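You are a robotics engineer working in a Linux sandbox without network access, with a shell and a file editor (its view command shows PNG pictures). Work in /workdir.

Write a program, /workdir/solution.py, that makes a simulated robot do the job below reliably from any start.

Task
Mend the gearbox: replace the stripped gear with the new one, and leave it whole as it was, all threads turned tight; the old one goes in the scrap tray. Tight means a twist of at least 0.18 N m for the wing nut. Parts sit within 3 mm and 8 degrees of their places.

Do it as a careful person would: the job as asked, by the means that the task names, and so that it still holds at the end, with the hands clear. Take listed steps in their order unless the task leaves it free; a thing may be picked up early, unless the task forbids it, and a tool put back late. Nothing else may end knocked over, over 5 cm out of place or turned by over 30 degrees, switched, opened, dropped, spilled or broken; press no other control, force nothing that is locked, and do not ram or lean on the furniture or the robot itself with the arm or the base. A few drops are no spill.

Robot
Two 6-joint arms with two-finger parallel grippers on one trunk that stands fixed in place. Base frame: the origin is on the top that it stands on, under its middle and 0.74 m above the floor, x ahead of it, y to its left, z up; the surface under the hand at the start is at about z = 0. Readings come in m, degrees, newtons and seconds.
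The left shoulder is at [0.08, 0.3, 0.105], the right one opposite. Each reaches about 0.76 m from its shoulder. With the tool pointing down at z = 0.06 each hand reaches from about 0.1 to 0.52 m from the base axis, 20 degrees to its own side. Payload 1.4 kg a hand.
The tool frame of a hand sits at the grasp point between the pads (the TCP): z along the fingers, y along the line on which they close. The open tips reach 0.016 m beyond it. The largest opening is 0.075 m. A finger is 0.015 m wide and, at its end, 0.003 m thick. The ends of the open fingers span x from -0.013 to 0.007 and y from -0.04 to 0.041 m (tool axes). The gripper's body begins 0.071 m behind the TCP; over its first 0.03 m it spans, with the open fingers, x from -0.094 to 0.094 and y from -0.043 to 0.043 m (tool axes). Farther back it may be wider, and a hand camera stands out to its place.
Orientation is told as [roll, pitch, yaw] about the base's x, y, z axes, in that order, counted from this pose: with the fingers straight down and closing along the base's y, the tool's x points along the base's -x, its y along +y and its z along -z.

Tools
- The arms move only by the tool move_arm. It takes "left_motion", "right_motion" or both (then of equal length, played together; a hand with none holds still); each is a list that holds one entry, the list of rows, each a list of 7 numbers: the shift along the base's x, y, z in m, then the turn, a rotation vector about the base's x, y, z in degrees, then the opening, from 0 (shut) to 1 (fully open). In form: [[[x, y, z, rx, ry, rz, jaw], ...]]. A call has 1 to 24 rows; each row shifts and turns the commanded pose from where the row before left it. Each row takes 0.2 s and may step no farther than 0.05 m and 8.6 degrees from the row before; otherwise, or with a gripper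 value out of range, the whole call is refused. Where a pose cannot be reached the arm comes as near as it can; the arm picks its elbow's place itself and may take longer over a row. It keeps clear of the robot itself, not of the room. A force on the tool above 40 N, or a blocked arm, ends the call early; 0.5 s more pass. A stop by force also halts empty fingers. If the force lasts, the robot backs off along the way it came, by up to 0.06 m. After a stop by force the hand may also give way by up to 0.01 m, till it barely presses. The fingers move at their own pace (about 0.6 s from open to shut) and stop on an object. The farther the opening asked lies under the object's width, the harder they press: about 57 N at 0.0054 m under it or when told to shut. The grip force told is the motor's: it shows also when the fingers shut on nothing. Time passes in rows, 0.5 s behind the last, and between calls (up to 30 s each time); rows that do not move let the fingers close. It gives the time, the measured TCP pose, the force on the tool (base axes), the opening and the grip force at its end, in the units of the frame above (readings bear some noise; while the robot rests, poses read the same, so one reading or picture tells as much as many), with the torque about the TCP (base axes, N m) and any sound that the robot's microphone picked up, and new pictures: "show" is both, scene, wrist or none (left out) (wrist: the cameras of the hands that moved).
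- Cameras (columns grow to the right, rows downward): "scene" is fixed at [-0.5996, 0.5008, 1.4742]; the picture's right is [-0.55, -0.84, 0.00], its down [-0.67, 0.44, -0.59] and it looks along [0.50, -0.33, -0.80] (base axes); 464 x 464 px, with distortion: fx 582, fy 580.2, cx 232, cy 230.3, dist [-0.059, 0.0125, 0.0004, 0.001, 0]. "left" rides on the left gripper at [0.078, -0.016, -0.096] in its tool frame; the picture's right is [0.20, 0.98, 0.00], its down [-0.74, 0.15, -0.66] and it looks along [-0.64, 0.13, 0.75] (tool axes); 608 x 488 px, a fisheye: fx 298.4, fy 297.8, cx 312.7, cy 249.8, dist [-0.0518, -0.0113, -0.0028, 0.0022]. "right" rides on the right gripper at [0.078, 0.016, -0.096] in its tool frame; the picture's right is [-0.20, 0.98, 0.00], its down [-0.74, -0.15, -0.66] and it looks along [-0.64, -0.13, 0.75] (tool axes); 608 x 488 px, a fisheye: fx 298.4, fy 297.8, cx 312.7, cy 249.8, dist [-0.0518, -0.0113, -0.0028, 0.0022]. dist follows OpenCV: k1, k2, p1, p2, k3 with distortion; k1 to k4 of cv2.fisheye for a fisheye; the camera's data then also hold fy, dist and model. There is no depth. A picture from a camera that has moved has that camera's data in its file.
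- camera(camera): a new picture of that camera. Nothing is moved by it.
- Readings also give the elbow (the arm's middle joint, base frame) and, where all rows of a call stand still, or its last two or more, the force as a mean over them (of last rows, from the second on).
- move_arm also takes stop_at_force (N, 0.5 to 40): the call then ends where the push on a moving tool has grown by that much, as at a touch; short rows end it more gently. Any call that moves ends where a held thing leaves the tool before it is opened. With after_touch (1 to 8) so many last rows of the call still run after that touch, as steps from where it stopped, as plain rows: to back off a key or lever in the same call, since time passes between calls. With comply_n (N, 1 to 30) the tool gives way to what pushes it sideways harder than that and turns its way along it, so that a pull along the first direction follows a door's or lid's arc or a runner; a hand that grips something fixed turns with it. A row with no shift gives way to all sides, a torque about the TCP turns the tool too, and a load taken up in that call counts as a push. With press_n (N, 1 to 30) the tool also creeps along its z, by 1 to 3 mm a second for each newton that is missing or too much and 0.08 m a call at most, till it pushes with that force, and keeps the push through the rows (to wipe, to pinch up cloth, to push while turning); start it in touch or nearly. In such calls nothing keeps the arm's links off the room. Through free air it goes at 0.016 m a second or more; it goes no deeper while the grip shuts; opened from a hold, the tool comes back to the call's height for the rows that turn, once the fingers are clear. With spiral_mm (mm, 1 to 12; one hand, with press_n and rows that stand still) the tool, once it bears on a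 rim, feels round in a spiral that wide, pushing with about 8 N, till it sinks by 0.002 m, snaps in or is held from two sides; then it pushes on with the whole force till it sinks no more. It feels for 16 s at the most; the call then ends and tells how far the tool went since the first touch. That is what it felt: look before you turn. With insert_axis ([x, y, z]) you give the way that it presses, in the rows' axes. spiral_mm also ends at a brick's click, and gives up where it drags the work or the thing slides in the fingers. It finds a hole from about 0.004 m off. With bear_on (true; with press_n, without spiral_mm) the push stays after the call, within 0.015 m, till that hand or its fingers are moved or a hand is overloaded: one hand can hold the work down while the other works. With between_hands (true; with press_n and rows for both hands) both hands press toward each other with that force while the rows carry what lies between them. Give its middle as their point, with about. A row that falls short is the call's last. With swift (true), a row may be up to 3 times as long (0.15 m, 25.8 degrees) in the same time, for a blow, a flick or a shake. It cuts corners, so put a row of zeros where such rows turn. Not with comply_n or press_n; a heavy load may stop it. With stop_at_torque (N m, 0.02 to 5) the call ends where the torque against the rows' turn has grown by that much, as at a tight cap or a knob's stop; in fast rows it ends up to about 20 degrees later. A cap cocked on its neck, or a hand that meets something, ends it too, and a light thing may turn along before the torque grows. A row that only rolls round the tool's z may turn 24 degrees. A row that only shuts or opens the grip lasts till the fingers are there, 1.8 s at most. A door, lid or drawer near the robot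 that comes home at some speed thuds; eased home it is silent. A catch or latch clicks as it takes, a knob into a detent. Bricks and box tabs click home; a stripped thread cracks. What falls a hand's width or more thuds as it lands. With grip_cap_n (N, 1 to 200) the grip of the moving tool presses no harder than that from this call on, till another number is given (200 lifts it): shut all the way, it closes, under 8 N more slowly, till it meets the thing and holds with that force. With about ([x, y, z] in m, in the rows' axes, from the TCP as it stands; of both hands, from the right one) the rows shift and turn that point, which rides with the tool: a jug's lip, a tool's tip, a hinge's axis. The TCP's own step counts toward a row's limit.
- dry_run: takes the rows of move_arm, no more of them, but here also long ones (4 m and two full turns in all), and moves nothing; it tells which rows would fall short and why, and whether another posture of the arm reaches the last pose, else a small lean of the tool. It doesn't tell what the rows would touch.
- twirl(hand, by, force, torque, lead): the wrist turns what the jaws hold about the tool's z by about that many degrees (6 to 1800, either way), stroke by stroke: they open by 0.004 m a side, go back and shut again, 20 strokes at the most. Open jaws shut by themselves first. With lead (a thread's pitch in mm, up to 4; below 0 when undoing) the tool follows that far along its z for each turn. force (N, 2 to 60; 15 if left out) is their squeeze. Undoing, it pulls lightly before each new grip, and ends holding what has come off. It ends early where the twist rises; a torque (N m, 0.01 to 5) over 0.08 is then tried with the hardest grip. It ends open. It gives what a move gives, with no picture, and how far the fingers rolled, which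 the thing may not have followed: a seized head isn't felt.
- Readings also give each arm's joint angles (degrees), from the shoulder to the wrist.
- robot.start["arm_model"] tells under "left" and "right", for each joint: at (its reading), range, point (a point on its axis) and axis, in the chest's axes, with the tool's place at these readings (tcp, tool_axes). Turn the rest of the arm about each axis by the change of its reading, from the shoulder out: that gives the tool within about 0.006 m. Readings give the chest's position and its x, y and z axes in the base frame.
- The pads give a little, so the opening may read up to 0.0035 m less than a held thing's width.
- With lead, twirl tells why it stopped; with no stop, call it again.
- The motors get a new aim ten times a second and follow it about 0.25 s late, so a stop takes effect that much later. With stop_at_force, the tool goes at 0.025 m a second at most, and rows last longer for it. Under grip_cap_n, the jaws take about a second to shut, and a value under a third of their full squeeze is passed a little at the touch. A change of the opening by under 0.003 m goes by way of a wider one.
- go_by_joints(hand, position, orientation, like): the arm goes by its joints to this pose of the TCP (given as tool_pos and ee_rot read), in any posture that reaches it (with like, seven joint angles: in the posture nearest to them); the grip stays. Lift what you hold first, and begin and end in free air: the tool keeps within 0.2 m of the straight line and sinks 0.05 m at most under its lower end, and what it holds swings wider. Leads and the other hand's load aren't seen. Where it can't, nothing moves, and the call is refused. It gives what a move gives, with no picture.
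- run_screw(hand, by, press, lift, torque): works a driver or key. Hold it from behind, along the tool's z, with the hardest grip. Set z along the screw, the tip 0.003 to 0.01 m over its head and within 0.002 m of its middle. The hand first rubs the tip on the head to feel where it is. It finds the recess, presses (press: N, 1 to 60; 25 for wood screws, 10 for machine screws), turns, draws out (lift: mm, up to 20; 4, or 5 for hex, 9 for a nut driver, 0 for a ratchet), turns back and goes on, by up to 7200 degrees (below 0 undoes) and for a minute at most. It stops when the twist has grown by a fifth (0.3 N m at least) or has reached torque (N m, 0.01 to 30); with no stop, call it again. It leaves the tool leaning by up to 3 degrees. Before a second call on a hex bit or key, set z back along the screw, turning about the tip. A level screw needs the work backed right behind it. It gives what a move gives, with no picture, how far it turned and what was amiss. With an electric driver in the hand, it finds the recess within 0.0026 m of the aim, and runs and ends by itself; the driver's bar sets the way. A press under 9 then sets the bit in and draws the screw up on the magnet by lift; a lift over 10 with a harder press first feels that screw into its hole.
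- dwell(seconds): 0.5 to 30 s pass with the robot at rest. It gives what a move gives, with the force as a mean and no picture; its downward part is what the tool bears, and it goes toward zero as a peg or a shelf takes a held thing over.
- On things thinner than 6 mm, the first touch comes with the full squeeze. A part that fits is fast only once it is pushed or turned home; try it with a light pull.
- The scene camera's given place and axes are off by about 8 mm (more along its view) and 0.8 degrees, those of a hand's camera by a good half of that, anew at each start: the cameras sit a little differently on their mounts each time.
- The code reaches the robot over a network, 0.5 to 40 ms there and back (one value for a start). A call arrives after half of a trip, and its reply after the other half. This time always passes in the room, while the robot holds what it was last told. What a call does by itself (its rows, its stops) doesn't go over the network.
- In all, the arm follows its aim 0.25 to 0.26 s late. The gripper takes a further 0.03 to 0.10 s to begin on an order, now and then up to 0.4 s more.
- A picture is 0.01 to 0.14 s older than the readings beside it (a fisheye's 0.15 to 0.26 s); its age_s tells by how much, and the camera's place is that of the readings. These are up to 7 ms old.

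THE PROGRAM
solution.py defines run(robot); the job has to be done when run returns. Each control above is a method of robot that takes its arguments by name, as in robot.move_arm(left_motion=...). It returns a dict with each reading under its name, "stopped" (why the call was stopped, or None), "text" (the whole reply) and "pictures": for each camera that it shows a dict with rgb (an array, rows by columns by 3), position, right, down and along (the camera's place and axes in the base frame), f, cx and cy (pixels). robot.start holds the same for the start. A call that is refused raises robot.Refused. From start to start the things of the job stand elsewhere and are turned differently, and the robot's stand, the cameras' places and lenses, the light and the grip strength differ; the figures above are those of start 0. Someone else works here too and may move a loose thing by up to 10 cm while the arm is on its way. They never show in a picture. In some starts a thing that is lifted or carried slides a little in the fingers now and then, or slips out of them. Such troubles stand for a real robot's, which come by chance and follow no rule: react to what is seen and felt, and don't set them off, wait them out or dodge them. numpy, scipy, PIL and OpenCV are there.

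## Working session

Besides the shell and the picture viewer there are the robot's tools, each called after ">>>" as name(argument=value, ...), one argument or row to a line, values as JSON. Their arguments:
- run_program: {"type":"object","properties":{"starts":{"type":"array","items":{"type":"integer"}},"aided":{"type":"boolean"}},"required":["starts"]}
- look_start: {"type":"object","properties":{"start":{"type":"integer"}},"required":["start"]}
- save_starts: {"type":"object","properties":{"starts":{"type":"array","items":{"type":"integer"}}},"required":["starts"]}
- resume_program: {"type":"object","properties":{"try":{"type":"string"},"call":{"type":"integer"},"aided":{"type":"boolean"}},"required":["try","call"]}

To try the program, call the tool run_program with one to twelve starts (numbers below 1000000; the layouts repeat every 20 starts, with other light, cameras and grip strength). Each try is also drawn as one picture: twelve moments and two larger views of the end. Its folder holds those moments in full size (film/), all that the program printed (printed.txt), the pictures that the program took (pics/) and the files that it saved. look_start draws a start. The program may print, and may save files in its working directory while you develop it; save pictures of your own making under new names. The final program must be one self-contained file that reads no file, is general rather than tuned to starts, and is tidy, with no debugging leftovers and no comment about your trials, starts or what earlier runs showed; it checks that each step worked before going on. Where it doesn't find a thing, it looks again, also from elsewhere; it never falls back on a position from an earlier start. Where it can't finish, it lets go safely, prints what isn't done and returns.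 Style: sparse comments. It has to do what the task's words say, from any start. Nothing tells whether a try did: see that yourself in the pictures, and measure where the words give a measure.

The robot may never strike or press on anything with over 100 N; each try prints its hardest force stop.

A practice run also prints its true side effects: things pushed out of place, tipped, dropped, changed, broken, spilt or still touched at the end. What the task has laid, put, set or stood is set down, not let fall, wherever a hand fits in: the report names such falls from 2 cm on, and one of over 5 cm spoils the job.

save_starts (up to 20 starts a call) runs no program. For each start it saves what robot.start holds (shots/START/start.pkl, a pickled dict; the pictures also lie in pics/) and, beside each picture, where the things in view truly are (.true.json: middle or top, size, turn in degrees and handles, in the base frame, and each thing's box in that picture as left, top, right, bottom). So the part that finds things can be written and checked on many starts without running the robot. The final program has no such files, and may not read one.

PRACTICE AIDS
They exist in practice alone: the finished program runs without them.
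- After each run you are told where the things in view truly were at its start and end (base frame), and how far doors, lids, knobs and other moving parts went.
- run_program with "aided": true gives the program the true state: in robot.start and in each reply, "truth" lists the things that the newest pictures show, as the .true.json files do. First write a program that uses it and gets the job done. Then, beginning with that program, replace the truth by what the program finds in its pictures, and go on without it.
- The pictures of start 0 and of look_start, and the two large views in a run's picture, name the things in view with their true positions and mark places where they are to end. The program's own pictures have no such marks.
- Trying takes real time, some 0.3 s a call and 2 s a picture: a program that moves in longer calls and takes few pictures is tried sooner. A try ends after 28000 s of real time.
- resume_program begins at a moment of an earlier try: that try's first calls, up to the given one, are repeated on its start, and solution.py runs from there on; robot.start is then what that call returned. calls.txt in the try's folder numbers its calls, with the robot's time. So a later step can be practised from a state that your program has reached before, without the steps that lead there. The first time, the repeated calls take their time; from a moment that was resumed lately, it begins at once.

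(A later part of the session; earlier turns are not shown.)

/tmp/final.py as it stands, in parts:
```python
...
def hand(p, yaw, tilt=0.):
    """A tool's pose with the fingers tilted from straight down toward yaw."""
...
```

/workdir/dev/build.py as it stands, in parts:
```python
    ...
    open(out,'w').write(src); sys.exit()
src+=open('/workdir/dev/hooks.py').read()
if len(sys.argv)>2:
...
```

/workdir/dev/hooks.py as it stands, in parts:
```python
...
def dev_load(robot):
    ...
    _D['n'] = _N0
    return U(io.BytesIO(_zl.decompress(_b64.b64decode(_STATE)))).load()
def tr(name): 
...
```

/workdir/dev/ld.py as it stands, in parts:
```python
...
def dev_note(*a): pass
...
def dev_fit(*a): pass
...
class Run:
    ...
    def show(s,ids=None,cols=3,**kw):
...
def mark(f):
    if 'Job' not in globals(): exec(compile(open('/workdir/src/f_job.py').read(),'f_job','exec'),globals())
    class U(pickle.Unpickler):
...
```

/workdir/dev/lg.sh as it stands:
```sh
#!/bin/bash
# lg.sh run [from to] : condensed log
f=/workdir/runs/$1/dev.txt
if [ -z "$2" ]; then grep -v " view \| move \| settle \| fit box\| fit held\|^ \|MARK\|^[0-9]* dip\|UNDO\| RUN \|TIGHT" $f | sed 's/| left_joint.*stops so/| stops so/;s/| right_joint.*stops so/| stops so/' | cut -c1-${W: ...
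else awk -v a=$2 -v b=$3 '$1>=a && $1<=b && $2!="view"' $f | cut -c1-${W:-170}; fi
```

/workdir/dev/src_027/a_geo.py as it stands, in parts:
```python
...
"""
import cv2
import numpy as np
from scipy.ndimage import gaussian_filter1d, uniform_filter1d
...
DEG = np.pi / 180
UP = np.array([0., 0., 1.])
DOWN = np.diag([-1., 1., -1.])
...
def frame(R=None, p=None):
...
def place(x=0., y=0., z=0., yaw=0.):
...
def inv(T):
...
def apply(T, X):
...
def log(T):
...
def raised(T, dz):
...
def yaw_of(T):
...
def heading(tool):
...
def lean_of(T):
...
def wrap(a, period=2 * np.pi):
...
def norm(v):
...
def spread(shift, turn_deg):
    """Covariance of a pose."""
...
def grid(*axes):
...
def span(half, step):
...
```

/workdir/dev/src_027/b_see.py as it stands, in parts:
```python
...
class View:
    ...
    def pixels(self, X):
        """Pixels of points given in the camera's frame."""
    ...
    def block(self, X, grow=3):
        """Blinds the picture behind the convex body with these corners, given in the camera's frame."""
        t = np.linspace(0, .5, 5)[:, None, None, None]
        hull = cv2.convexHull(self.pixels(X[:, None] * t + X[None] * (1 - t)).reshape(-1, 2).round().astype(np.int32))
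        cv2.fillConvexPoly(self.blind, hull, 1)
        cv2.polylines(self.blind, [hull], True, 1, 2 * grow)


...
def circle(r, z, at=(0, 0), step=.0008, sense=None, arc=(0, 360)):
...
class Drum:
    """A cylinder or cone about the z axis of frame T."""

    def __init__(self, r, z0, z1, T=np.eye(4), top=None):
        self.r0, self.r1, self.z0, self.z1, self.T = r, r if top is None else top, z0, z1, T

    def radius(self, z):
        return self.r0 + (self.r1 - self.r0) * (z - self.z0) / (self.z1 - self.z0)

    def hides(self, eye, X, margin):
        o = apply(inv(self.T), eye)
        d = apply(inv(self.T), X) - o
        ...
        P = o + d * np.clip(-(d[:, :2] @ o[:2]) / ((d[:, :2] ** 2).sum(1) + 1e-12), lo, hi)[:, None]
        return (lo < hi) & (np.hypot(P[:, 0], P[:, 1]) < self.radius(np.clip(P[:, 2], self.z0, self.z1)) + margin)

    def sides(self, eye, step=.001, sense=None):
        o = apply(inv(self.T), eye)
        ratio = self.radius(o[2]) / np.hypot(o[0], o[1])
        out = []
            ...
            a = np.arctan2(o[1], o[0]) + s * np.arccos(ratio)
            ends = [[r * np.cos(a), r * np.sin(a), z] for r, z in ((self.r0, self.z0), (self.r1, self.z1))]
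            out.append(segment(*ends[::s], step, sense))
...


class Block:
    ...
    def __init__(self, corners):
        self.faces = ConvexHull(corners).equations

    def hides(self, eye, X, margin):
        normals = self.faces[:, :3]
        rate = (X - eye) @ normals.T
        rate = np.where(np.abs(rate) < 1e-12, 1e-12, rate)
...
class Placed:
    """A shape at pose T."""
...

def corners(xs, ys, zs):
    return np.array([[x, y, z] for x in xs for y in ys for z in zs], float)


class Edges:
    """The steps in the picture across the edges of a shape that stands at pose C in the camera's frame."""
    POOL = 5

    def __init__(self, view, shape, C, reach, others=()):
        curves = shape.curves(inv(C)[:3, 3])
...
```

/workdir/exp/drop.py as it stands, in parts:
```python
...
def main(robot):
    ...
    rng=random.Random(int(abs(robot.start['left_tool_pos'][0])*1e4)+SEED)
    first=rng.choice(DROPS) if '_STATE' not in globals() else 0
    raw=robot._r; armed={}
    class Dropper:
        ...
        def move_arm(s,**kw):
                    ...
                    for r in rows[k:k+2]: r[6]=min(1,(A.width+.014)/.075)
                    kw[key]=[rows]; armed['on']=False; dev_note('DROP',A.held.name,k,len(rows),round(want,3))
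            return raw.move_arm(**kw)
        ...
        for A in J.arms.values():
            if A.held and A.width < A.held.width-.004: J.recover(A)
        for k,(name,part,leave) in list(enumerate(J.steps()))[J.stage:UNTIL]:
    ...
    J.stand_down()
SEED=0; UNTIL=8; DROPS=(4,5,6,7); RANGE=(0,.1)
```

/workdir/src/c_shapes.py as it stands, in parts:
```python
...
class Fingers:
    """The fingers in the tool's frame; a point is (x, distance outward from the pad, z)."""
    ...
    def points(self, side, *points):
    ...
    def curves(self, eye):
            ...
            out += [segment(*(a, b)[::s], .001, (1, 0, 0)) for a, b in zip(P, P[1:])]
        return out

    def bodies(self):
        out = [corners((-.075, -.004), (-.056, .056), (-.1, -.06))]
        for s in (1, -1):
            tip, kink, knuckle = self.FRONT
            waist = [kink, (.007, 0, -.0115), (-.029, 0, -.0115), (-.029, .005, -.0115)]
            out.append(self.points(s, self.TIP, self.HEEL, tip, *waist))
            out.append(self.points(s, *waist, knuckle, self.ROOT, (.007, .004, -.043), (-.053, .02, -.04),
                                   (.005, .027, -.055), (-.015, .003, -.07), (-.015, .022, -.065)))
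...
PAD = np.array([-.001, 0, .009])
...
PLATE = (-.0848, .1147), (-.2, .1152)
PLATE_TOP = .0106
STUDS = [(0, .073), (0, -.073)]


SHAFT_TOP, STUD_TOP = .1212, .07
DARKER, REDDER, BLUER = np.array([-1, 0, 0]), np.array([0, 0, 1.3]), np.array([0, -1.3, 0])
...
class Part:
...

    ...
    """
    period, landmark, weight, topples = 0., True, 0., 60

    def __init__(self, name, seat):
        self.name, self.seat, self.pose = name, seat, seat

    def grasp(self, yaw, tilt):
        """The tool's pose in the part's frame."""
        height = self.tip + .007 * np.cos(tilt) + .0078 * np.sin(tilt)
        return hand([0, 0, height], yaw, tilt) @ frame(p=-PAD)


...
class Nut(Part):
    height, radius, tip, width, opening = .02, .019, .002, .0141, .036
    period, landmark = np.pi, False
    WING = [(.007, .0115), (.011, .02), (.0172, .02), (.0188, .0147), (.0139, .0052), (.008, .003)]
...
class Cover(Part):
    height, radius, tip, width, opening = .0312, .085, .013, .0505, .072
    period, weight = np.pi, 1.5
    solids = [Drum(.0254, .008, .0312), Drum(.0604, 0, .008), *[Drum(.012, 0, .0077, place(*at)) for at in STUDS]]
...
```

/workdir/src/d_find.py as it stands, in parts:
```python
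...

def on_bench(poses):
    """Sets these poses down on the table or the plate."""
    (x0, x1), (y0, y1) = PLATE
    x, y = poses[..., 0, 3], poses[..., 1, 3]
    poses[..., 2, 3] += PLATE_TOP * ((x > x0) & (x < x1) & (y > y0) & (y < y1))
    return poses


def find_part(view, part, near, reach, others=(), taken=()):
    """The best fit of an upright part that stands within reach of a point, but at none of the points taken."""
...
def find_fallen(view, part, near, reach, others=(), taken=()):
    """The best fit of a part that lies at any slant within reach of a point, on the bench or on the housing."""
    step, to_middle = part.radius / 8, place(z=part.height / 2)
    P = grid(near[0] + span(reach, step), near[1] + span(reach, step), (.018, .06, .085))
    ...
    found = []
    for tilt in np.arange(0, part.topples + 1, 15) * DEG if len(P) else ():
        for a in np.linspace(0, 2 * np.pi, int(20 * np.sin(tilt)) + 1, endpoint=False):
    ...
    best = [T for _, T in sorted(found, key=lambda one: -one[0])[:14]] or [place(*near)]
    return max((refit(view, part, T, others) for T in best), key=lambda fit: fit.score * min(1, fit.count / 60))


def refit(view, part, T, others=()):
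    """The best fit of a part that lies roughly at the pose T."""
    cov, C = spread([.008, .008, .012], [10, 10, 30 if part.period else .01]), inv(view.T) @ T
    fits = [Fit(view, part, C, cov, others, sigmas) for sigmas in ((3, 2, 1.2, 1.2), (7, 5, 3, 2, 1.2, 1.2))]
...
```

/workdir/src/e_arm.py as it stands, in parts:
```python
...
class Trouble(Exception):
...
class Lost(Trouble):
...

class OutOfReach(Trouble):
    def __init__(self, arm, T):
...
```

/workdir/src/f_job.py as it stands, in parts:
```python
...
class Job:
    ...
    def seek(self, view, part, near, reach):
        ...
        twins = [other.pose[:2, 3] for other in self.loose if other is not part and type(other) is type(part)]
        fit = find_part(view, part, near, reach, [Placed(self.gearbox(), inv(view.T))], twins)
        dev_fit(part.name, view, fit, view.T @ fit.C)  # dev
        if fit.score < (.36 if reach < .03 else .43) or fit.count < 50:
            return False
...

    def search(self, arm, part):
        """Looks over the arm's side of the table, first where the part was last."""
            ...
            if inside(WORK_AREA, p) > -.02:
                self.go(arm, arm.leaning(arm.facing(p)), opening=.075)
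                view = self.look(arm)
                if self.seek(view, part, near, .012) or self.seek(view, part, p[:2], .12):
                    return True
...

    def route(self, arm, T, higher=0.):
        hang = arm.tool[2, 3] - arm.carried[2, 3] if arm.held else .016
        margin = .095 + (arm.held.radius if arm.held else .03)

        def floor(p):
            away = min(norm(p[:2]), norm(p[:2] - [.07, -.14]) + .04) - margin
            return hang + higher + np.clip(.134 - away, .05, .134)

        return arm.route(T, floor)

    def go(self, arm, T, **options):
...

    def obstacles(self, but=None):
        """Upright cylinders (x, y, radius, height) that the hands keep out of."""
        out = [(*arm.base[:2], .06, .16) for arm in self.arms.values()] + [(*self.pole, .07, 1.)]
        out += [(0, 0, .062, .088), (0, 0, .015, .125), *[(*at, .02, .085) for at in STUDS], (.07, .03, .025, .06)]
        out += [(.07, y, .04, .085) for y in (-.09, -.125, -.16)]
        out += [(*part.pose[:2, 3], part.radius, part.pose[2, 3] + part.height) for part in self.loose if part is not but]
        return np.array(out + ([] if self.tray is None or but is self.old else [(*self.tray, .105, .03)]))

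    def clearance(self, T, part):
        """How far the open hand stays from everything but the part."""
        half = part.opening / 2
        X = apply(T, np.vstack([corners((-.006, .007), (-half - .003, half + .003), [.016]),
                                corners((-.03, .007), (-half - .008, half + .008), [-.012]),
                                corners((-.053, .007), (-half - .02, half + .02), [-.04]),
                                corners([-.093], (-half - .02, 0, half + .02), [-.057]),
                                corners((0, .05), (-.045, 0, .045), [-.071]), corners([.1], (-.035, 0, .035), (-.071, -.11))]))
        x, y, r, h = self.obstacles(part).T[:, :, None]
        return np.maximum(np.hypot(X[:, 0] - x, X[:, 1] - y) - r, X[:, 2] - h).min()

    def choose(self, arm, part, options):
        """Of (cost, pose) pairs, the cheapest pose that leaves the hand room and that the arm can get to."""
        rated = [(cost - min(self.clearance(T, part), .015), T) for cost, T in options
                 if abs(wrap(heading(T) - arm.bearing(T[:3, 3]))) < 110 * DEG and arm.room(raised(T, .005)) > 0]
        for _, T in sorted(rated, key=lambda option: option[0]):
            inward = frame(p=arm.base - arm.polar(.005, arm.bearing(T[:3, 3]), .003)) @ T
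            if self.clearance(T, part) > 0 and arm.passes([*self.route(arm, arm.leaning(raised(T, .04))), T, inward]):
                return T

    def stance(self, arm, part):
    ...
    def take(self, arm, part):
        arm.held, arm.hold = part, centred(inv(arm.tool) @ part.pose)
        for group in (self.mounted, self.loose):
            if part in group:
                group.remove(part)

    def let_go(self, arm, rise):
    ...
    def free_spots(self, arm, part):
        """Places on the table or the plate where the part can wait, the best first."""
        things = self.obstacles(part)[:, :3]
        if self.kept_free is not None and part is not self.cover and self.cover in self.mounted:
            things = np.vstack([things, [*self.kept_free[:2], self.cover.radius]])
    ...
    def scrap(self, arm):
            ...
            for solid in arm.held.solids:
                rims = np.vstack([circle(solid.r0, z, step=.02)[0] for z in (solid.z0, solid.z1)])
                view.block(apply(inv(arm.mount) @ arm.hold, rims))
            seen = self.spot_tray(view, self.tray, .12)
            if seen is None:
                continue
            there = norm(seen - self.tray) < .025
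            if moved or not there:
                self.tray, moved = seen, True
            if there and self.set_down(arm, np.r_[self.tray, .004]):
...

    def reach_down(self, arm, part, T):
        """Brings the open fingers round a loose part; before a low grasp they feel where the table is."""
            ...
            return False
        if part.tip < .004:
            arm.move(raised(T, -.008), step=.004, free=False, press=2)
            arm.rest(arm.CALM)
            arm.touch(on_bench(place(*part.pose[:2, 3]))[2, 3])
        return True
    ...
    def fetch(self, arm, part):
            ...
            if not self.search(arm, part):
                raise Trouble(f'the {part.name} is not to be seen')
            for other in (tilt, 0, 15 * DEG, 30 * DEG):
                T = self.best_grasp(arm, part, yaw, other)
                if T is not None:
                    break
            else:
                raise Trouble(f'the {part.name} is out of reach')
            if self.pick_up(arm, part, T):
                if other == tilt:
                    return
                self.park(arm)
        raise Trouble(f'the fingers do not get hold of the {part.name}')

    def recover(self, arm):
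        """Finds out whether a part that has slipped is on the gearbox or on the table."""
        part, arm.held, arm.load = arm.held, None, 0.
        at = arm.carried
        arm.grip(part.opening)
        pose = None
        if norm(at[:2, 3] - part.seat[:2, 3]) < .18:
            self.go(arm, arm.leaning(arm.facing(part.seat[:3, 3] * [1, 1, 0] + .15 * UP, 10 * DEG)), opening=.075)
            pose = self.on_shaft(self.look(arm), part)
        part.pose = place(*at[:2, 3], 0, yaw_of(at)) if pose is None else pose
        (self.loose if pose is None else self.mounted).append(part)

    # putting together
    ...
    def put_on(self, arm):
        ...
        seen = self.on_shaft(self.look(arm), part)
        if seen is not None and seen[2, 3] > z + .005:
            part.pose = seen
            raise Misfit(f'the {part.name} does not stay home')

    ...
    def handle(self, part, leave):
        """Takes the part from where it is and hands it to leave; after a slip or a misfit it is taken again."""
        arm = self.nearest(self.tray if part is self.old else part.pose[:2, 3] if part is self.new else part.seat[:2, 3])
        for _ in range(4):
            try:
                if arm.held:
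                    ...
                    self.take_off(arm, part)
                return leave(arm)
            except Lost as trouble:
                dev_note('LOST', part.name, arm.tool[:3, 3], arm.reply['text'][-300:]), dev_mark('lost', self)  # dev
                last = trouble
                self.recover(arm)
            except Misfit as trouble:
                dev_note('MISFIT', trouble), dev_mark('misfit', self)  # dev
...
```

View /tmp/m.png

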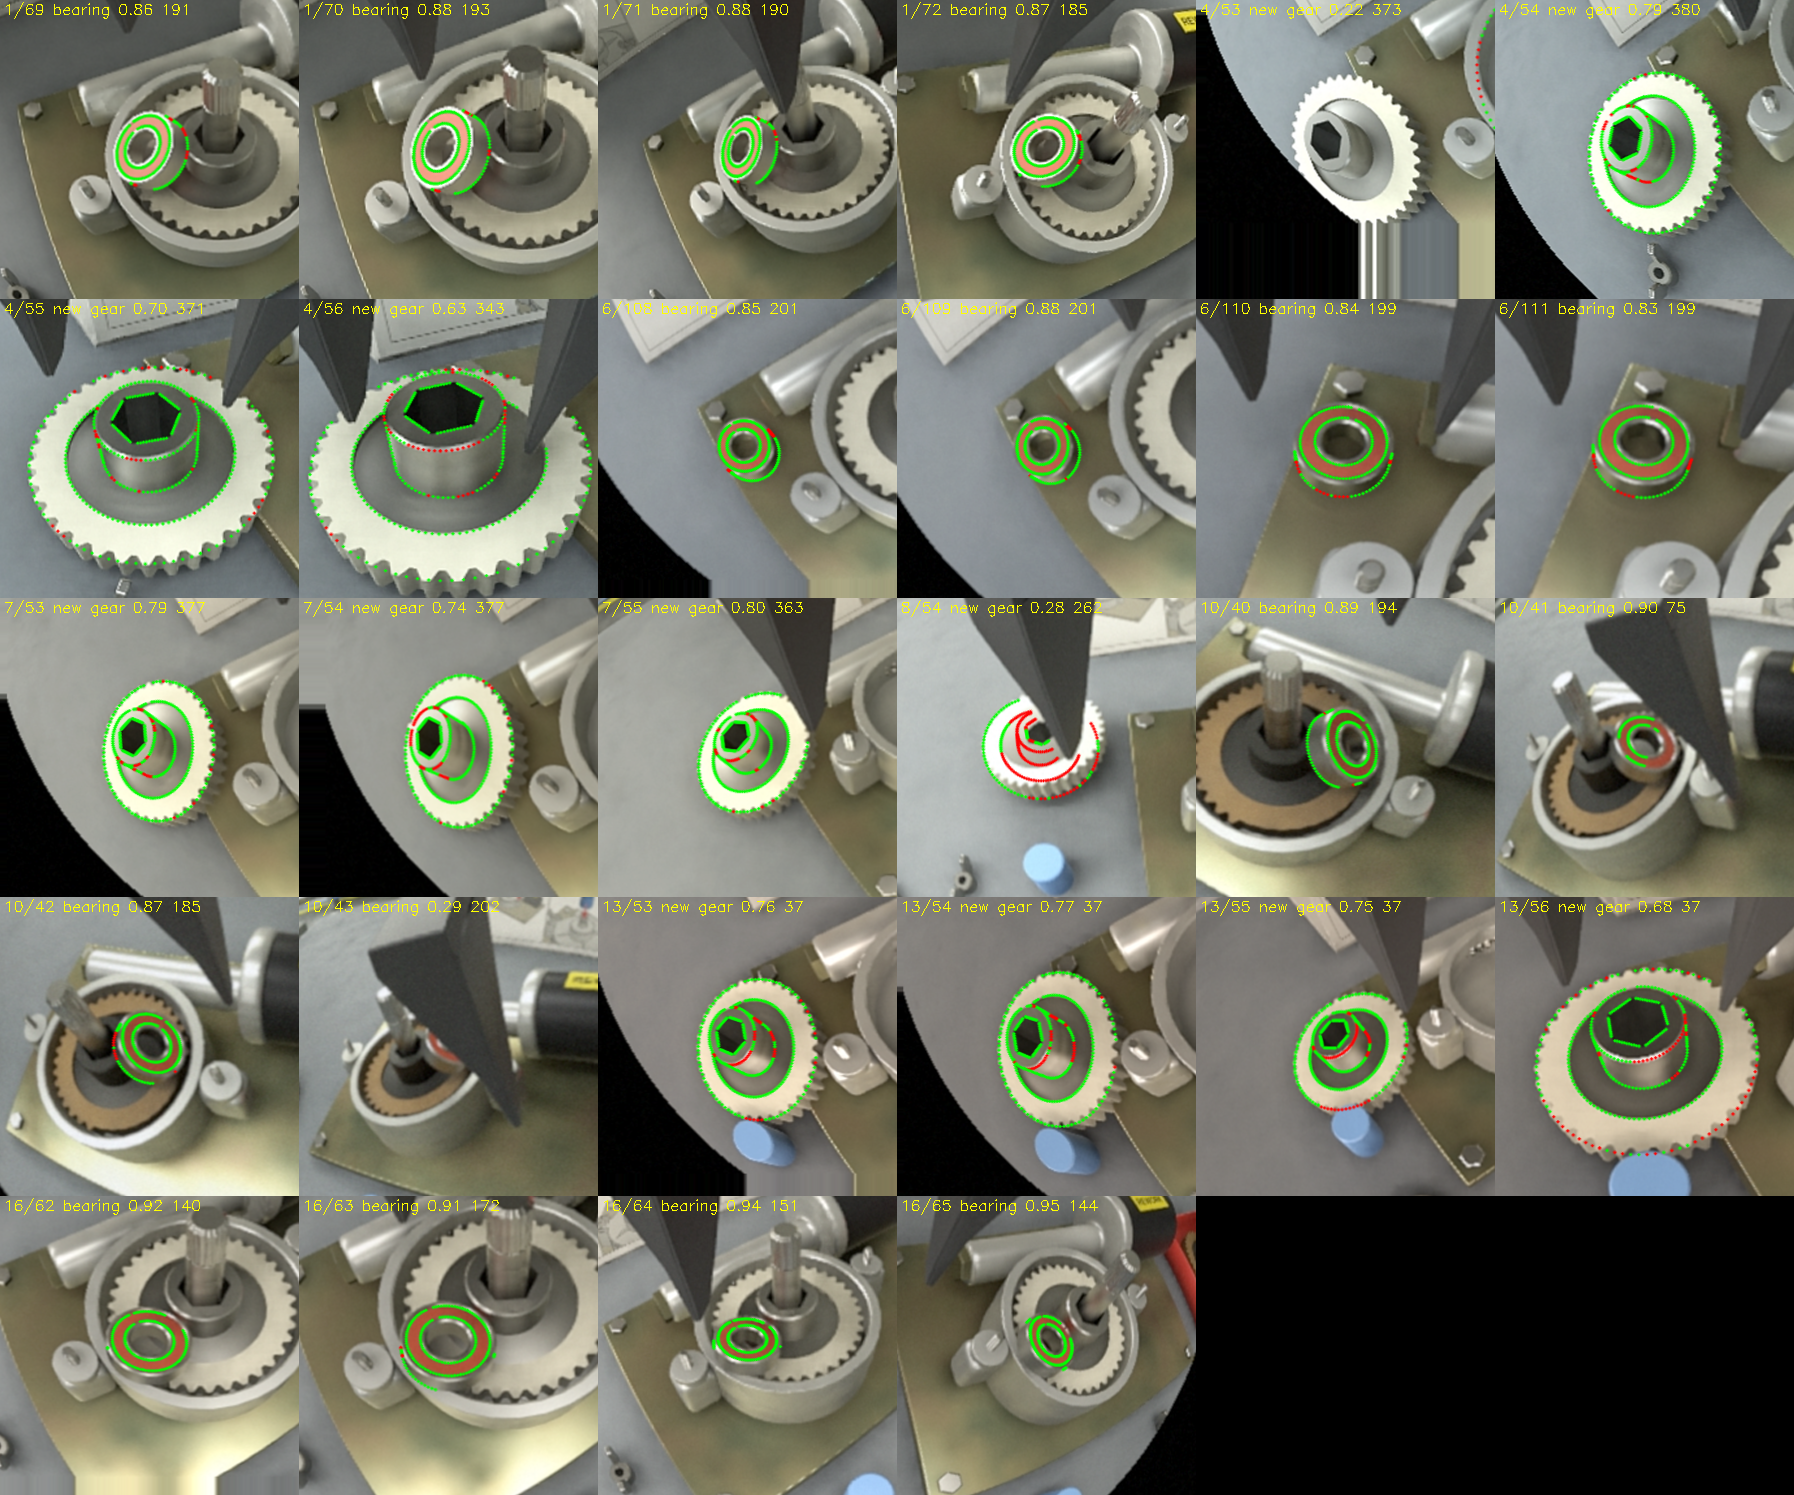

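```bash
cd /workdir; grep -n "top=\|\.r1\|\.radius(" src/*.py | cut -c1-150; python - <<'E'
def sub(p,*pairs):
    s=open(p).read()
    for a,b in pairs:
        assert s.count(a)==1,(s.count(a),a)
        s=s.replace(a,b)
    open(p,'w').write(s)
sub('src/b_see.py',
('''    """A cylinder or cone about the z axis of frame T."""

    def __init__(self, r, z0, z1, T=np.eye(4), top=None):
        self.r0, self.r1, self.z0, self.z1, self.T = r, r if top is None else top, z0, z1, T

    def radius(self, z):
        return self.r0 + (self.r1 - self.r0) * (z - self.z0) / (self.z1 - self.z0)
''','''    """A cylinder about the z axis of frame T."""

    def __init__(self, r, z0, z1, T=np.eye(4)):
        self.r, self.z0, self.z1, self.T = r, z0, z1, T

    def gap(self, X):
        x, y, z = apply(inv(self.T), X).T
        return np.max([np.hypot(x, y) - self.r, self.z0 - z, z - self.z1], 0).min()
'''),
("< self.radius(np.clip(P[:, 2], self.z0, self.z1)) + margin)","< self.r + margin)"),
("ratio = self.radius(o[2]) / np.hypot","ratio = self.r / np.hypot"),
("ends = [[r * np.cos(a), r * np.sin(a), z] for r, z in ((self.r0, self.z0), (self.r1, self.z1))]","ends = [[self.r * np.cos(a), self.r * np.sin(a), z] for z in (self.z0, self.z1)]"),
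('''        self.faces = ConvexHull(corners).equations
''','''        self.faces = ConvexHull(corners).equations

    def gap(self, X):
        return (X @ self.faces[:, :3].T + self.faces[:, 3]).max(1).min()
'''),
('''    def hides(self, eye, X, margin):
        eye, X = apply(inv(self.T), eye)''','''    def gap(self, X):
        X = apply(inv(self.T), X)
        return min(solid.gap(X) for solid in self.shape.solids)

    def hides(self, eye, X, margin):
        eye, X = apply(inv(self.T), eye)'''),
('''        t = np.linspace(0, .5, 5)[:, None, None, None]
        hull = cv2.convexHull(self.pixels(X[:, None] * t + X[None] * (1 - t)).reshape(-1, 2).round().astype(np.int32))
''','''        hull = cv2.convexHull(self.pixels(filled(X)).round().astype(np.int32))
'''),
('''def corners(xs, ys, zs):
    return np.array([[x, y, z] for x in xs for y in ys for z in zs], float)
''','''def corners(xs, ys, zs):
    return np.array([[x, y, z] for x in xs for y in ys for z in zs], float)


def filled(X):
    """Points along all the lines between these corners."""
    t = np.linspace(0, .5, 5)[:, None, None, None]
    return (X[:, None] * t + X[None] * (1 - t)).reshape(-1, 3)
'''))
sub('src/c_shapes.py',
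('''        return out


def mount(side):''','''        return out

    def skin(self):
        """Points all over the fingers, the underside of the gripper and its camera."""
        return np.vstack([*map(filled, self.bodies()[1:]), corners(np.arange(-.093, 0, .01), span(.056, .014), [-.058]),
                          corners(np.arange(0, .101, .01), span(.042, .014), [-.071]), corners([.1], span(.035, .035), [-.11])])


def mount(side):'''),
("period, landmark, weight, topples = 0., True, 0., 60","period, landmark, weight, grasps_apart = 0., True, 0., 15 * DEG"),
("self.name, self.seat, self.pose = name, seat, seat","self.name, self.seat, self.pose, self.fallen = name, seat, seat, False"),
(".0078 * np.sin(tilt)",".0078 * np.sin(abs(tilt))"),
("period, landmark = np.pi, False","period, landmark, grasps_apart = np.pi, False, np.pi"),
("period, weight = np.pi, 1.5","period, weight, grasps_apart = np.pi, 1.5, np.pi / 2"))
sub('src/d_find.py',
("step, to_middle = part.radius / 8, place(z=part.height / 2)","step, to_middle = part.radius / 7, place(z=part.height / 2)"),
("np.arange(0, part.topples + 1, 15) * DEG","np.arange(0, 61, 15) * DEG"),
("return max((refit(view, part, T, others) for T in best), key","return max((refit(view, part, T, others, 30) for T in best), key"),
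('''def refit(view, part, T, others=()):
    """The best fit of a part that lies roughly at the pose T."""
    cov, C = spread([.008, .008, .012], [10, 10, 30 if part.period else .01]), inv(view.T) @ T''','''def refit(view, part, T, others=(), turn_deg=4):
    """The best fit of a part that lies roughly at the pose T."""
    cov, C = spread([.008, .008, .012], [10, 10, turn_deg if part.period else .01]), inv(view.T) @ T'''))
sub('src/e_arm.py',
('''class OutOfReach(Trouble):''','''class Elsewhere(Trouble):
    """A loose part is not where this arm can see and take it."""


class OutOfReach(Trouble):'''))
sub('src/f_job.py',
('''        fit = find_part(view, part, near, reach, [Placed(self.gearbox(), inv(view.T))], twins)
        dev_fit(part.name, view, fit, view.T @ fit.C)  # dev
''','''        others = [Placed(self.gearbox(), inv(view.T))]
        if part.fallen:
            fit = refit(view, part, part.pose, others) if reach < .03 else find_fallen(view, part, near, reach, others, twins)
            dev_fit('fallen ' + part.name, view, fit, view.T @ fit.C)  # dev
            if fit.score < .48 or fit.count < 60:
                return False
            part.pose = view.T @ fit.C
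            near, reach = part.pose[:2, 3], .006
            if lean_of(part.pose) > 3 * DEG or part.pose[2, 3] > PLATE_TOP + .012:
                return True
            part.fallen = False
        fit = find_part(view, part, near, reach, others, twins)
        dev_fit(part.name, view, fit, view.T @ fit.C)  # dev
'''),
('''                self.go(arm, arm.leaning(arm.facing(p)), opening=.075)
                view = self.look(arm)
''','''                view = self.look_from(arm, p)
'''),
('''    def search(self, arm, part):''','''    def look_from(self, arm, p):
        self.go(arm, arm.leaning(arm.facing([*p[:2], max(p[2], self.floor(arm, p))])), opening=.075)
        return self.look(arm)

    def search(self, arm, part):'''),
('''    def route(self, arm, T, higher=0.):
        hang = arm.tool[2, 3] - arm.carried[2, 3] if arm.held else .016
        margin = .095 + (arm.held.radius if arm.held else .03)

        def floor(p):
            away = min(norm(p[:2]), norm(p[:2] - [.07, -.14]) + .04) - margin
            return hang + higher + np.clip(.134 - away, .05, .134)

        return arm.route(T, floor)
''','''    def floor(self, arm, p):
        """The least height at which the TCP may travel over a point."""
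        hang, radius = .016 + .02 * any(part.fallen for part in self.loose), .03
        if arm.held:
            carried, radius = arm.carried, arm.held.radius
            hang = arm.tool[2, 3] - carried[2, 3] + radius * np.sin(max(0, lean_of(carried) - 10 * DEG))
        away = min(norm(p[:2]), norm(p[:2] - [.07, -.14]) + .04) - .095 - radius
        return hang + np.clip(.134 - away, .05, .134)

    def route(self, arm, T, higher=0.):
        return arm.route(T, lambda p: self.floor(arm, p) + higher)
'''),
('''    def obstacles(self, but=None):
        """Upright cylinders (x, y, radius, height) that the hands keep out of."""
        out = [(*arm.base[:2], .06, .16) for arm in self.arms.values()] + [(*self.pole, .07, 1.)]
        out += [(0, 0, .062, .088), (0, 0, .015, .125), *[(*at, .02, .085) for at in STUDS], (.07, .03, .025, .06)]
        out += [(.07, y, .04, .085) for y in (-.09, -.125, -.16)]
        out += [(*part.pose[:2, 3], part.radius, part.pose[2, 3] + part.height) for part in self.loose if part is not but]
        return np.array(out + ([] if self.tray is None or but is self.old else [(*self.tray, .105, .03)]))

    def clearance(self, T, part):
        """How far the open hand stays from everything but the part."""
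        half = part.opening / 2
        X = apply(T, np.vstack([corners((-.006, .007), (-half - .003, half + .003), [.016]),
                                corners((-.03, .007), (-half - .008, half + .008), [-.012]),
                                corners((-.053, .007), (-half - .02, half + .02), [-.04]),
                                corners([-.093], (-half - .02, 0, half + .02), [-.057]),
                                corners((0, .05), (-.045, 0, .045), [-.071]), corners([.1], (-.035, 0, .035), (-.071, -.11))]))
        x, y, r, h = self.obstacles(part).T[:, :, None]
        return np.maximum(np.hypot(X[:, 0] - x, X[:, 1] - y) - r, X[:, 2] - h).min()
''','''    def obstacles(self, but):
        """What stands round the gearbox, as upright cylinders (x, y, radius, height)."""
        out = [(*arm.base[:2], .06, .16) for arm in self.arms.values()] + [(*self.pole, .07, 1.)]
        out += [(*part.pose[:2, 3], part.radius, part.pose[2, 3] + part.height) for part in self.loose if part is not but]
        return out + ([] if but is self.old else [(*self.tray, .105, .03)])

    def clearance(self, T, part):
        """How far the open hand stays from everything but the part and the bench; below zero if it would hit the bench."""
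        X = apply(T, Fingers(part.opening).skin())
        if (X[:, 2] - bench_height(X)).min() < -.004:
            return -1.
        things = self.gearbox().solids + [Drum(r, 0, h, place(x, y)) for x, y, r, h in self.obstacles(part)]
        return min(thing.gap(X) for thing in things)
'''),
('''        rated = [(cost - min(self.clearance(T, part), .015), T) for cost, T in options
                 if abs(wrap(heading(T) - arm.bearing(T[:3, 3]))) < 110 * DEG and arm.room(raised(T, .005)) > 0]
        for _, T in sorted(rated, key=lambda option: option[0]):
            inward = frame(p=arm.base - arm.polar(.005, arm.bearing(T[:3, 3]), .003)) @ T
            if self.clearance(T, part) > 0 and arm.passes([*self.route(arm, arm.leaning(raised(T, .04))), T, inward]):
                return T
''','''        rated = [(cost, self.clearance(T, part), T) for cost, T in options
                 if abs(wrap(heading(T) - arm.bearing(T[:3, 3]))) < 110 * DEG and arm.room(raised(T, .005)) > 0]
        for _, clearance, T in sorted(rated, key=lambda option: option[0] - min(option[1], .02)):
            inward = frame(p=arm.base - arm.polar(.005, arm.bearing(T[:3, 3]), .003)) @ T
            with suppress(OutOfReach):
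                if clearance > 0 and arm.passes([*self.route(arm, arm.leaning(raised(T, .04))), T, inward]):
                    return T
'''),
('''        arm.held, arm.hold = part, centred(inv(arm.tool) @ part.pose)
''','''        arm.held, arm.hold, part.fallen = part, centred(inv(arm.tool) @ part.pose), False
'''),
('''        things = self.obstacles(part)[:, :3]
''','''        things = np.vstack([np.array(self.obstacles(part))[:, :3], FOOTPRINT])
'''),
("circle(solid.r0, z","circle(solid.r, z"),
('''    def reach_down(self, arm, part, T):''','''    def any_grasp(self, arm, part, yaw):
        """A grasp, with the fingers closing about level, that is good enough to move the part."""
        options = []
        for turn, tilt, shallower in grid(np.arange(0, 2 * np.pi - 1e-6, part.grasps_apart), np.arange(-30, 46, 15) * DEG, (0, .002, .004)):
            T = part.pose @ raised(part.grasp(yaw + turn, tilt), shallower)
            spin, lean = wrap(heading(T) - arm.bearing(T[:3, 3])), np.pi - lean_of(T)
            if abs(T[2, 1]) < .22 and lean < 50 * DEG:
                options.append((.03 * abs(T[2, 1]) + .01 * lean + .012 * abs(tilt - .1) + .004 * abs(spin) + 1.5 * shallower, T))
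        return self.choose(arm, part, options)

    def reach_down(self, arm, part, T):'''),
("        if part.tip < .004:\n","        if part.tip < .004 and not part.fallen:\n"),
("arm.touch(on_bench(place(*part.pose[:2, 3]))[2, 3])","arm.touch(bench_height(part.pose[:3, 3]))"),
('''                raise Trouble(f'the {part.name} is not to be seen')
            for other in (tilt, 0, 15 * DEG, 30 * DEG):
                T = self.best_grasp(arm, part, yaw, other)
                if T is not None:
                    break
            else:
                raise Trouble(f'the {part.name} is out of reach')
            if self.pick_up(arm, part, T):
                if other == tilt:
                    return
                self.park(arm)
''','''                raise Elsewhere(f'the {part.name} is not to be seen')
            fitting = None if part.fallen else self.best_grasp(arm, part, yaw, tilt)
            T = self.any_grasp(arm, part, yaw) if fitting is None else fitting
            if T is None:
                raise Elsewhere(f'the {part.name} is out of reach')
            grasp = inv(part.pose) @ T
            dev_note('GRASP', fitting is not None, (log(grasp @ frame(DOWN)) * [1e3, 1e3, 1e3, 57.3, 57.3, 57.3]).round(0), 'lean', round(180 - lean_of(T) / DEG), 'clear', round(self.clearance(T, part) * 1e3))  # dev
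            if self.pick_up(arm, part, T):
                dev_note('HELD', round(lean_of(grasp @ arm.hold) / DEG, 1))  # dev
                if T is fitting and lean_of(grasp @ arm.hold) < 7 * DEG:
                    return
                self.park(arm)
'''),
('''    def recover(self, arm):
        """Finds out whether a part that has slipped is on the gearbox or on the table."""
        part, arm.held, arm.load = arm.held, None, 0.
        at = arm.carried
        arm.grip(part.opening)
        pose = None
        if norm(at[:2, 3] - part.seat[:2, 3]) < .18:
            self.go(arm, arm.leaning(arm.facing(part.seat[:3, 3] * [1, 1, 0] + .15 * UP, 10 * DEG)), opening=.075)
            pose = self.on_shaft(self.look(arm), part)
        part.pose = place(*at[:2, 3], 0, yaw_of(at)) if pose is None else pose
        (self.loose if pose is None else self.mounted).append(part)
''','''    def recover(self, arm, part):
        """Finds out whether a part that has got away is on its shaft or stud; if not, it counts as fallen."""
        at, arm.held, arm.load = arm.carried if arm.held else part.seat, None, 0.
        arm.grip(part.opening)
        part.pose, part.fallen = place(*at[:2, 3], 0, yaw_of(at)), not isinstance(part, Nut)
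        self.move_to(self.loose, part)
        if norm(at[:2, 3] - part.seat[:2, 3]) < .18:
            pose = self.on_shaft(self.look_from(arm, part.seat[:3, 3]), part)
            if pose is not None:
                part.pose, part.fallen = pose, False
                self.move_to(self.mounted, part)
'''),
('''        for group in (self.mounted, self.loose):
            if part in group:
                group.remove(part)
''','''        self.move_to([], part)

    def move_to(self, group, part):
        for old in (self.mounted, self.loose):
            if part in old:
                old.remove(part)
        group.append(part)
'''),
('''        if seen is not None and seen[2, 3] > z + .005:
            part.pose = seen
''','''        if seen is None:
            raise Lost(f'the {part.name} is not to be seen on the shaft')
        if seen[2, 3] > z + .005:
            part.pose = seen
'''),
('''        arm = self.nearest(self.tray if part is self.old else part.pose[:2, 3] if part is self.new else part.seat[:2, 3])
        for _ in range(4):
''','''        arm = own = self.nearest(self.tray if part is self.old else part.pose[:2, 3] if part is self.new else part.seat[:2, 3])
        for _ in range(6):
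'''),
('''                return leave(arm)
''','''                if arm is own or not (part is self.old or isinstance(part, Nut)):
                    return leave(arm)
                self.park(arm)
                arm = own
'''),
('''                self.recover(arm)
            except Misfit''','''                self.recover(arm, part)
            except Elsewhere as trouble:
                dev_note('ELSEWHERE', trouble)  # dev
                last, arm = trouble, next(other for other in self.arms.values() if other is not arm)
            except Misfit'''))
sub('src/c_shapes.py',
('''STUDS = [(0, .073), (0, -.073)]


SHAFT_TOP''','''STUDS = [(0, .073), (0, -.073)]
FOOTPRINT = [(0, 0, .062), *[(*at, .02) for at in STUDS], (.07, .03, .025), *[(.07, y, .04) for y in (-.09, -.125, -.16)]]
SHAFT_TOP'''))
sub('src/d_find.py',
('''def on_bench(poses):
    """Sets these poses down on the table or the plate."""
    (x0, x1), (y0, y1) = PLATE
    x, y = poses[..., 0, 3], poses[..., 1, 3]
    poses[..., 2, 3] += PLATE_TOP * ((x > x0) & (x < x1) & (y > y0) & (y < y1))
    return poses
''','''def bench_height(X):
    """The height of the table or the plate under these points."""
    (x0, x1), (y0, y1) = PLATE
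    return PLATE_TOP * ((X[..., 0] > x0) & (X[..., 0] < x1) & (X[..., 1] > y0) & (X[..., 1] < y1))


def on_bench(poses):
    poses[:, 2, 3] += bench_height(poses[:, :3, 3])
    return poses
'''))
sub('src/a_geo.py',('import cv2\n','from contextlib import suppress\n\nimport cv2\n'))
sub('exp/drop.py',("J.recover(A)","J.recover(A,A.held)"),("                    kw[key]=[rows];","                    kw[key]=[rows[:k+2]+[[0,0,0,0,0,0,0]]*4]; A.adrift=True;"))
sub('exp/full.py',("J.recover(A)","J.recover(A,A.held)"))
sub('dev/hooks.py',("    return U(io.BytesIO(_zl.decompress(_b64.b64decode(_STATE)))).load()","""    J = U(io.BytesIO(_zl.decompress(_b64.b64decode(_STATE)))).load()
    for p in (J.cap, J.cover, J.bearing, J.old, J.new, *J.nuts): p.__dict__.setdefault('fallen', False)
    for a in J.arms.values(): a.__dict__.setdefault('adrift', False)
    return J"""))
E
python - <<'E'
exec(open('/workdir/dev/ld.py').read())
for P in (Gear,Bearing,Cover,Cap):
    p=P('x',np.eye(4)); X=Fingers(p.opening).skin()
    print(P.__name__,len(X),[(t,round(Placed(p,np.eye(4)).gap(apply(p.grasp(0,t*DEG),X))*1e3,1),round(apply(p.grasp(0,t*DEG),X)[:,2].min()*1e3,1)) for t in range(-45,61,15)])
E
ls runs/030_start{1,10,16,5,14,7}/mark_lost*
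```

```text
src/b_see.py:93:    def __init__(self, r, z0, z1, T=np.eye(4), top=None):
src/b_see.py:94:        self.r0, self.r1, self.z0, self.z1, self.T = r, r if top is None else top, z0, z1, T
src/b_see.py:97:        return self.r0 + (self.r1 - self.r0) * (z - self.z0) / (self.z1 - self.z0)
src/b_see.py:106:        return (lo < hi) & (np.hypot(P[:, 0], P[:, 1]) < self.radius(np.clip(P[:, 2], self.z0, self.z1)) + margin)
src/b_see.py:110:        ratio = self.radius(o[2]) / np.hypot(o[0], o[1])
src/b_see.py:114:            ends = [[r * np.cos(a), r * np.sin(a), z] for r, z in ((self.r0, self.z0), (self.r1, self.z1))]
Gear 1870 [(-45, np.float64(8.7), np.float64(12.8)), (-30, np.float64(8.6), np.float64(22.6)), (-15, np.float64(8.1), np.float64(22.1)), (0, np.float64(6.0), np.float64(20.0)), (15, np.float64(6.0), np.float64(20.0)), (30, np.float64(6.0), np.float64(20.0)), (45, np.float64(6.0), np.float64(15.6)), (60, np.float64(6.0), np.float64(-17.2))]
Bearing 1870 [(-45, np.float64(9.7), np.float64(-5.2)), (-30, np.float64(9.7), np.float64(4.6)), (-15, np.float64(9.8), np.float64(4.1)), (0, np.float64(9.8), np.float64(2.0)), (15, np.float64(9.8), np.float64(2.0)), (30, np.float64(9.8), np.float64(2.0)), (45, np.float64(9.8), np.float64(-2.4)), (60, np.float64(9.8), np.float64(-35.2))]
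Cover 1870 [(-45, np.float64(8.0), np.float64(5.8)), (-30, np.float64(7.6), np.float64(15.6)), (-15, np.float64(7.1), np.float64(15.1)), (0, np.float64(5.0), np.float64(13.0)), (15, np.float64(5.0), np.float64(13.0)), (30, np.float64(5.0), np.float64(13.0)), (45, np.float64(5.0), np.float64(8.6)), (60, np.float64(5.0), np.float64(-24.2))]
Cap 1870 [(-45, np.float64(11.2), np.float64(-1.2)), (-30, np.float64(11.3), np.float64(8.6)), (-15, np.float64(11.3), np.float64(8.1)), (0, np.float64(11.3), np.float64(6.0)), (15, np.float64(11.3), np.float64(6.0)), (30, np.float64(11.3), np.float64(6.0)), (45, np.float64(11.3), np.float64(1.6)), (60, np.float64(11.3), np.float64(-31.2))]
runs/030_start1/mark_lost_253.pkl
runs/030_start1/mark_lost_307.pkl
runs/030_start10/mark_lost_229.pkl
runs/030_start14/mark_lost_229.pkl
runs/030_start16/mark_lost_299.pkl
runs/030_start5/mark_lost_230.pkl
runs/030_start7/mark_lost_264.pkl
```

```bash
cd /workdir; cat > dev/sub.py <<'E'
def sub(p,*pairs):
    s=open(p).read()
    for a,b in pairs:
        assert s.count(a)==1,(s.count(a),a)
        s=s.replace(a,b)
    open(p,'w').write(s)
E
python - <<'E'
exec(open('dev/sub.py').read())
sub('src/c_shapes.py',('''        height = self.tip + .007 * np.cos(tilt) + .0078 * np.sin(abs(tilt))
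        return hand([0, 0, height], yaw, tilt) @ frame(p=-PAD)
''','''        T = hand([0, 0, 0], yaw, tilt) @ frame(p=-PAD)
        return raised(T, self.tip - apply(T, [Fingers.TIP, Fingers.HEEL])[:, 2].min())
'''))
E
sed -i 's/^SEED=0; UNTIL=8; DROPS=(4,5,6,7)/SEED=0; UNTIL=5; DROPS=()/' exp/drop.py; sed -i 's/first=rng.choice(DROPS) if/first=rng.choice(DROPS or [0]) if/' exp/drop.py; python dev/build.py exp/drop.py runs/030_start10/mark_lost_229.pkl
```

```text
call 229
```

>>> resume_program(
  try="030_start10",
  call=229,
  aided=true,
)

```text
start 10: the program ran to its end; ended at 604 s after 78 calls; force stops 0; side effects: none; picture: runs/031_start10/film.png
truly, at the start (base frame, m): new gear middle [0.26, 0.182, 0.018], turned 27.0 degrees; gearbox cover middle [0.31, -0.05, 0.072], turned -90.0 degrees; wing nut middle [0.31, 0.023, 0.073], turned -90.0 degrees; wing nut middle [0.31, -0.123, 0.073], turned -90.0 degrees; spline cap middle [0.31, -0.05, 0.108], turned -90.0 degrees; scrap tray top [0.32, -0.37, 0.004], turned -90.0 degrees; scrap tray middle [0.32, -0.37, 0.015], turned -90.0 degrees; leaflet middle [0.631, -0.196, 0.133], turned -102.0 degrees; parts bin middle [0.665, -0.58, 0.063], turned -88.0 degrees
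truly, at the end (base frame, m): 
DONE
```

```bash
cd /workdir; W=150 dev/lg.sh 031_start10; python - <<'E'
exec(open('dev/ld.py').read())
R=Run('031_start10')
ids=[i for i,v in enumerate(R.views)]
R.show(ids[:20],cols=5,sc=.62,fits=True)
E
```

```text
232 fit shaft bearing 0.19 164 [ 0.17  0.39  0.58 -0.03  0.05  0.  ]
232 STEP 4 take off the bearing 398.0
234 fit fallen bearing 0.06 200 [ -10.47 -138.2     6.11   -3.44    1.84  -41.16]
234 fit fallen bearing 0.94 60 [ 21.99 -74.39  27.68  39.47   2.13   7.33]
234 ELSEWHERE the bearing is out of reach
237 fit fallen bearing 0.32 34 [ 26.2  -71.7   28.87  39.16   3.15   7.69]
237 fit fallen bearing 0.23 202 [-54.09  -4.43 -27.4   -3.05  49.02  -0.86]
239 fit fallen bearing 0.24 24 [ 26.27 -71.29  25.23  39.59   3.71   7.87]
239 fit fallen bearing 0.23 200 [-39.24 196.2  -11.82  29.01   0.2    0.05]
241 fit fallen bearing 0.0 0 [ 21.99 -74.39  27.68  39.47   2.13   7.33]
241 fit fallen bearing 0.24 186 [-17.68 214.03  10.52   8.79  14.36  -0.06]
243 fit fallen bearing 0.24 12 [ 21.99 -73.67  26.52  39.48   2.28   7.38]
243 fit fallen bearing 0.26 201 [-11.34 237.25  -9.08  -8.54  28.27  -0.16]
245 fit fallen bearing 0.48 22 [ 23.66 -73.88  30.3   39.14   1.12   6.97]
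245 fit fallen bearing 0.26 164 [-60.59 230.11  14.47  -3.09 -12.64   0.47]
247 fit fallen bearing 0.0 0 [ 21.99 -74.39  27.68  39.47   2.13   7.33]
247 fit fallen bearing 0.09 203 [-45.13 209.93 -30.6   60.13  -2.6   -1.59]
249 fit fallen bearing 0.0 0 [ 21.99 -74.39  27.68  39.47   2.13   7.33]
249 fit fallen bearing 0.08 191 [ 27.61 337.62 -14.45 -24.18  40.19   0.34]
251 fit fallen bearing 0.0 0 [ 21.99 -74.39  27.68  39.47   2.13   7.33]
251 fit fallen bearing 0.09 189 [-75.36 562.24 -12.19  39.82 -18.25  -0.2 ]
253 fit fallen bearing 0.0 0 [ 21.99 -74.39  27.68  39.47   2.13   7.33]
253 fit fallen bearing 0.22 159 [137.9  679.23 -22.27   3.08  57.34   4.02]
255 fit fallen bearing 0.0 0 [ 21.99 -74.39  27.68  39.47   2.13   7.33]
255 fit fallen bearing 0.16 200 [-168.53  633.28  -34.43   30.8   -50.34    0.86]
257 fit fallen bearing 0.0 0 [ 21.99 -74.39  27.68  39.47   2.13   7.33]
257 fit fallen bearing 0.21 201 [-372.73  643.4   -51.34   28.28  -73.2    -7.47]
257 ELSEWHERE the bearing is not to be seen
259 fit fallen bearing 0.9 167 [ 21.37 -81.54  39.39  38.61   7.2    9.19]
260 GRASP False [ -1.   5.  19. -20. -25. -76.] lean 10 clear 5
262 fit fallen bearing 0.89 170 [ 20.83 -82.36  39.76  38.63   7.21   9.18]
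264 fit fallen bearing 0.87 123 [ 20.26 -81.54  40.79  38.01   6.87   9.12]
270 HELD 0.6
279 fit bearing 0.81 201 [ -23.32 -144.45    8.59    0.18    0.08    0.  ]
281 fit bearing 0.81 199 [ -23.54 -144.42    9.59    0.02    0.04   -0.  ]
282 GRASP True [-2. -1. 19.  1. -5. 27.] lean 5 clear 5
284 fit bearing 0.81 197 [ -24.24 -143.92    8.7     0.09   -0.02    0.  ]
287 TOUCH -1.4 [-1.9, 0.1, -1.3]
288 fit bearing 0.79 198 [ -24.08 -144.37    9.41   -0.01   -0.03   -0.  ]
294 HELD 0.4
303 fit bearing 0.79 200 [ -27.02 -143.34    9.09   -0.09   -0.01   -0.  ]
303 DONE
307 real 1003 sim 603.7
```

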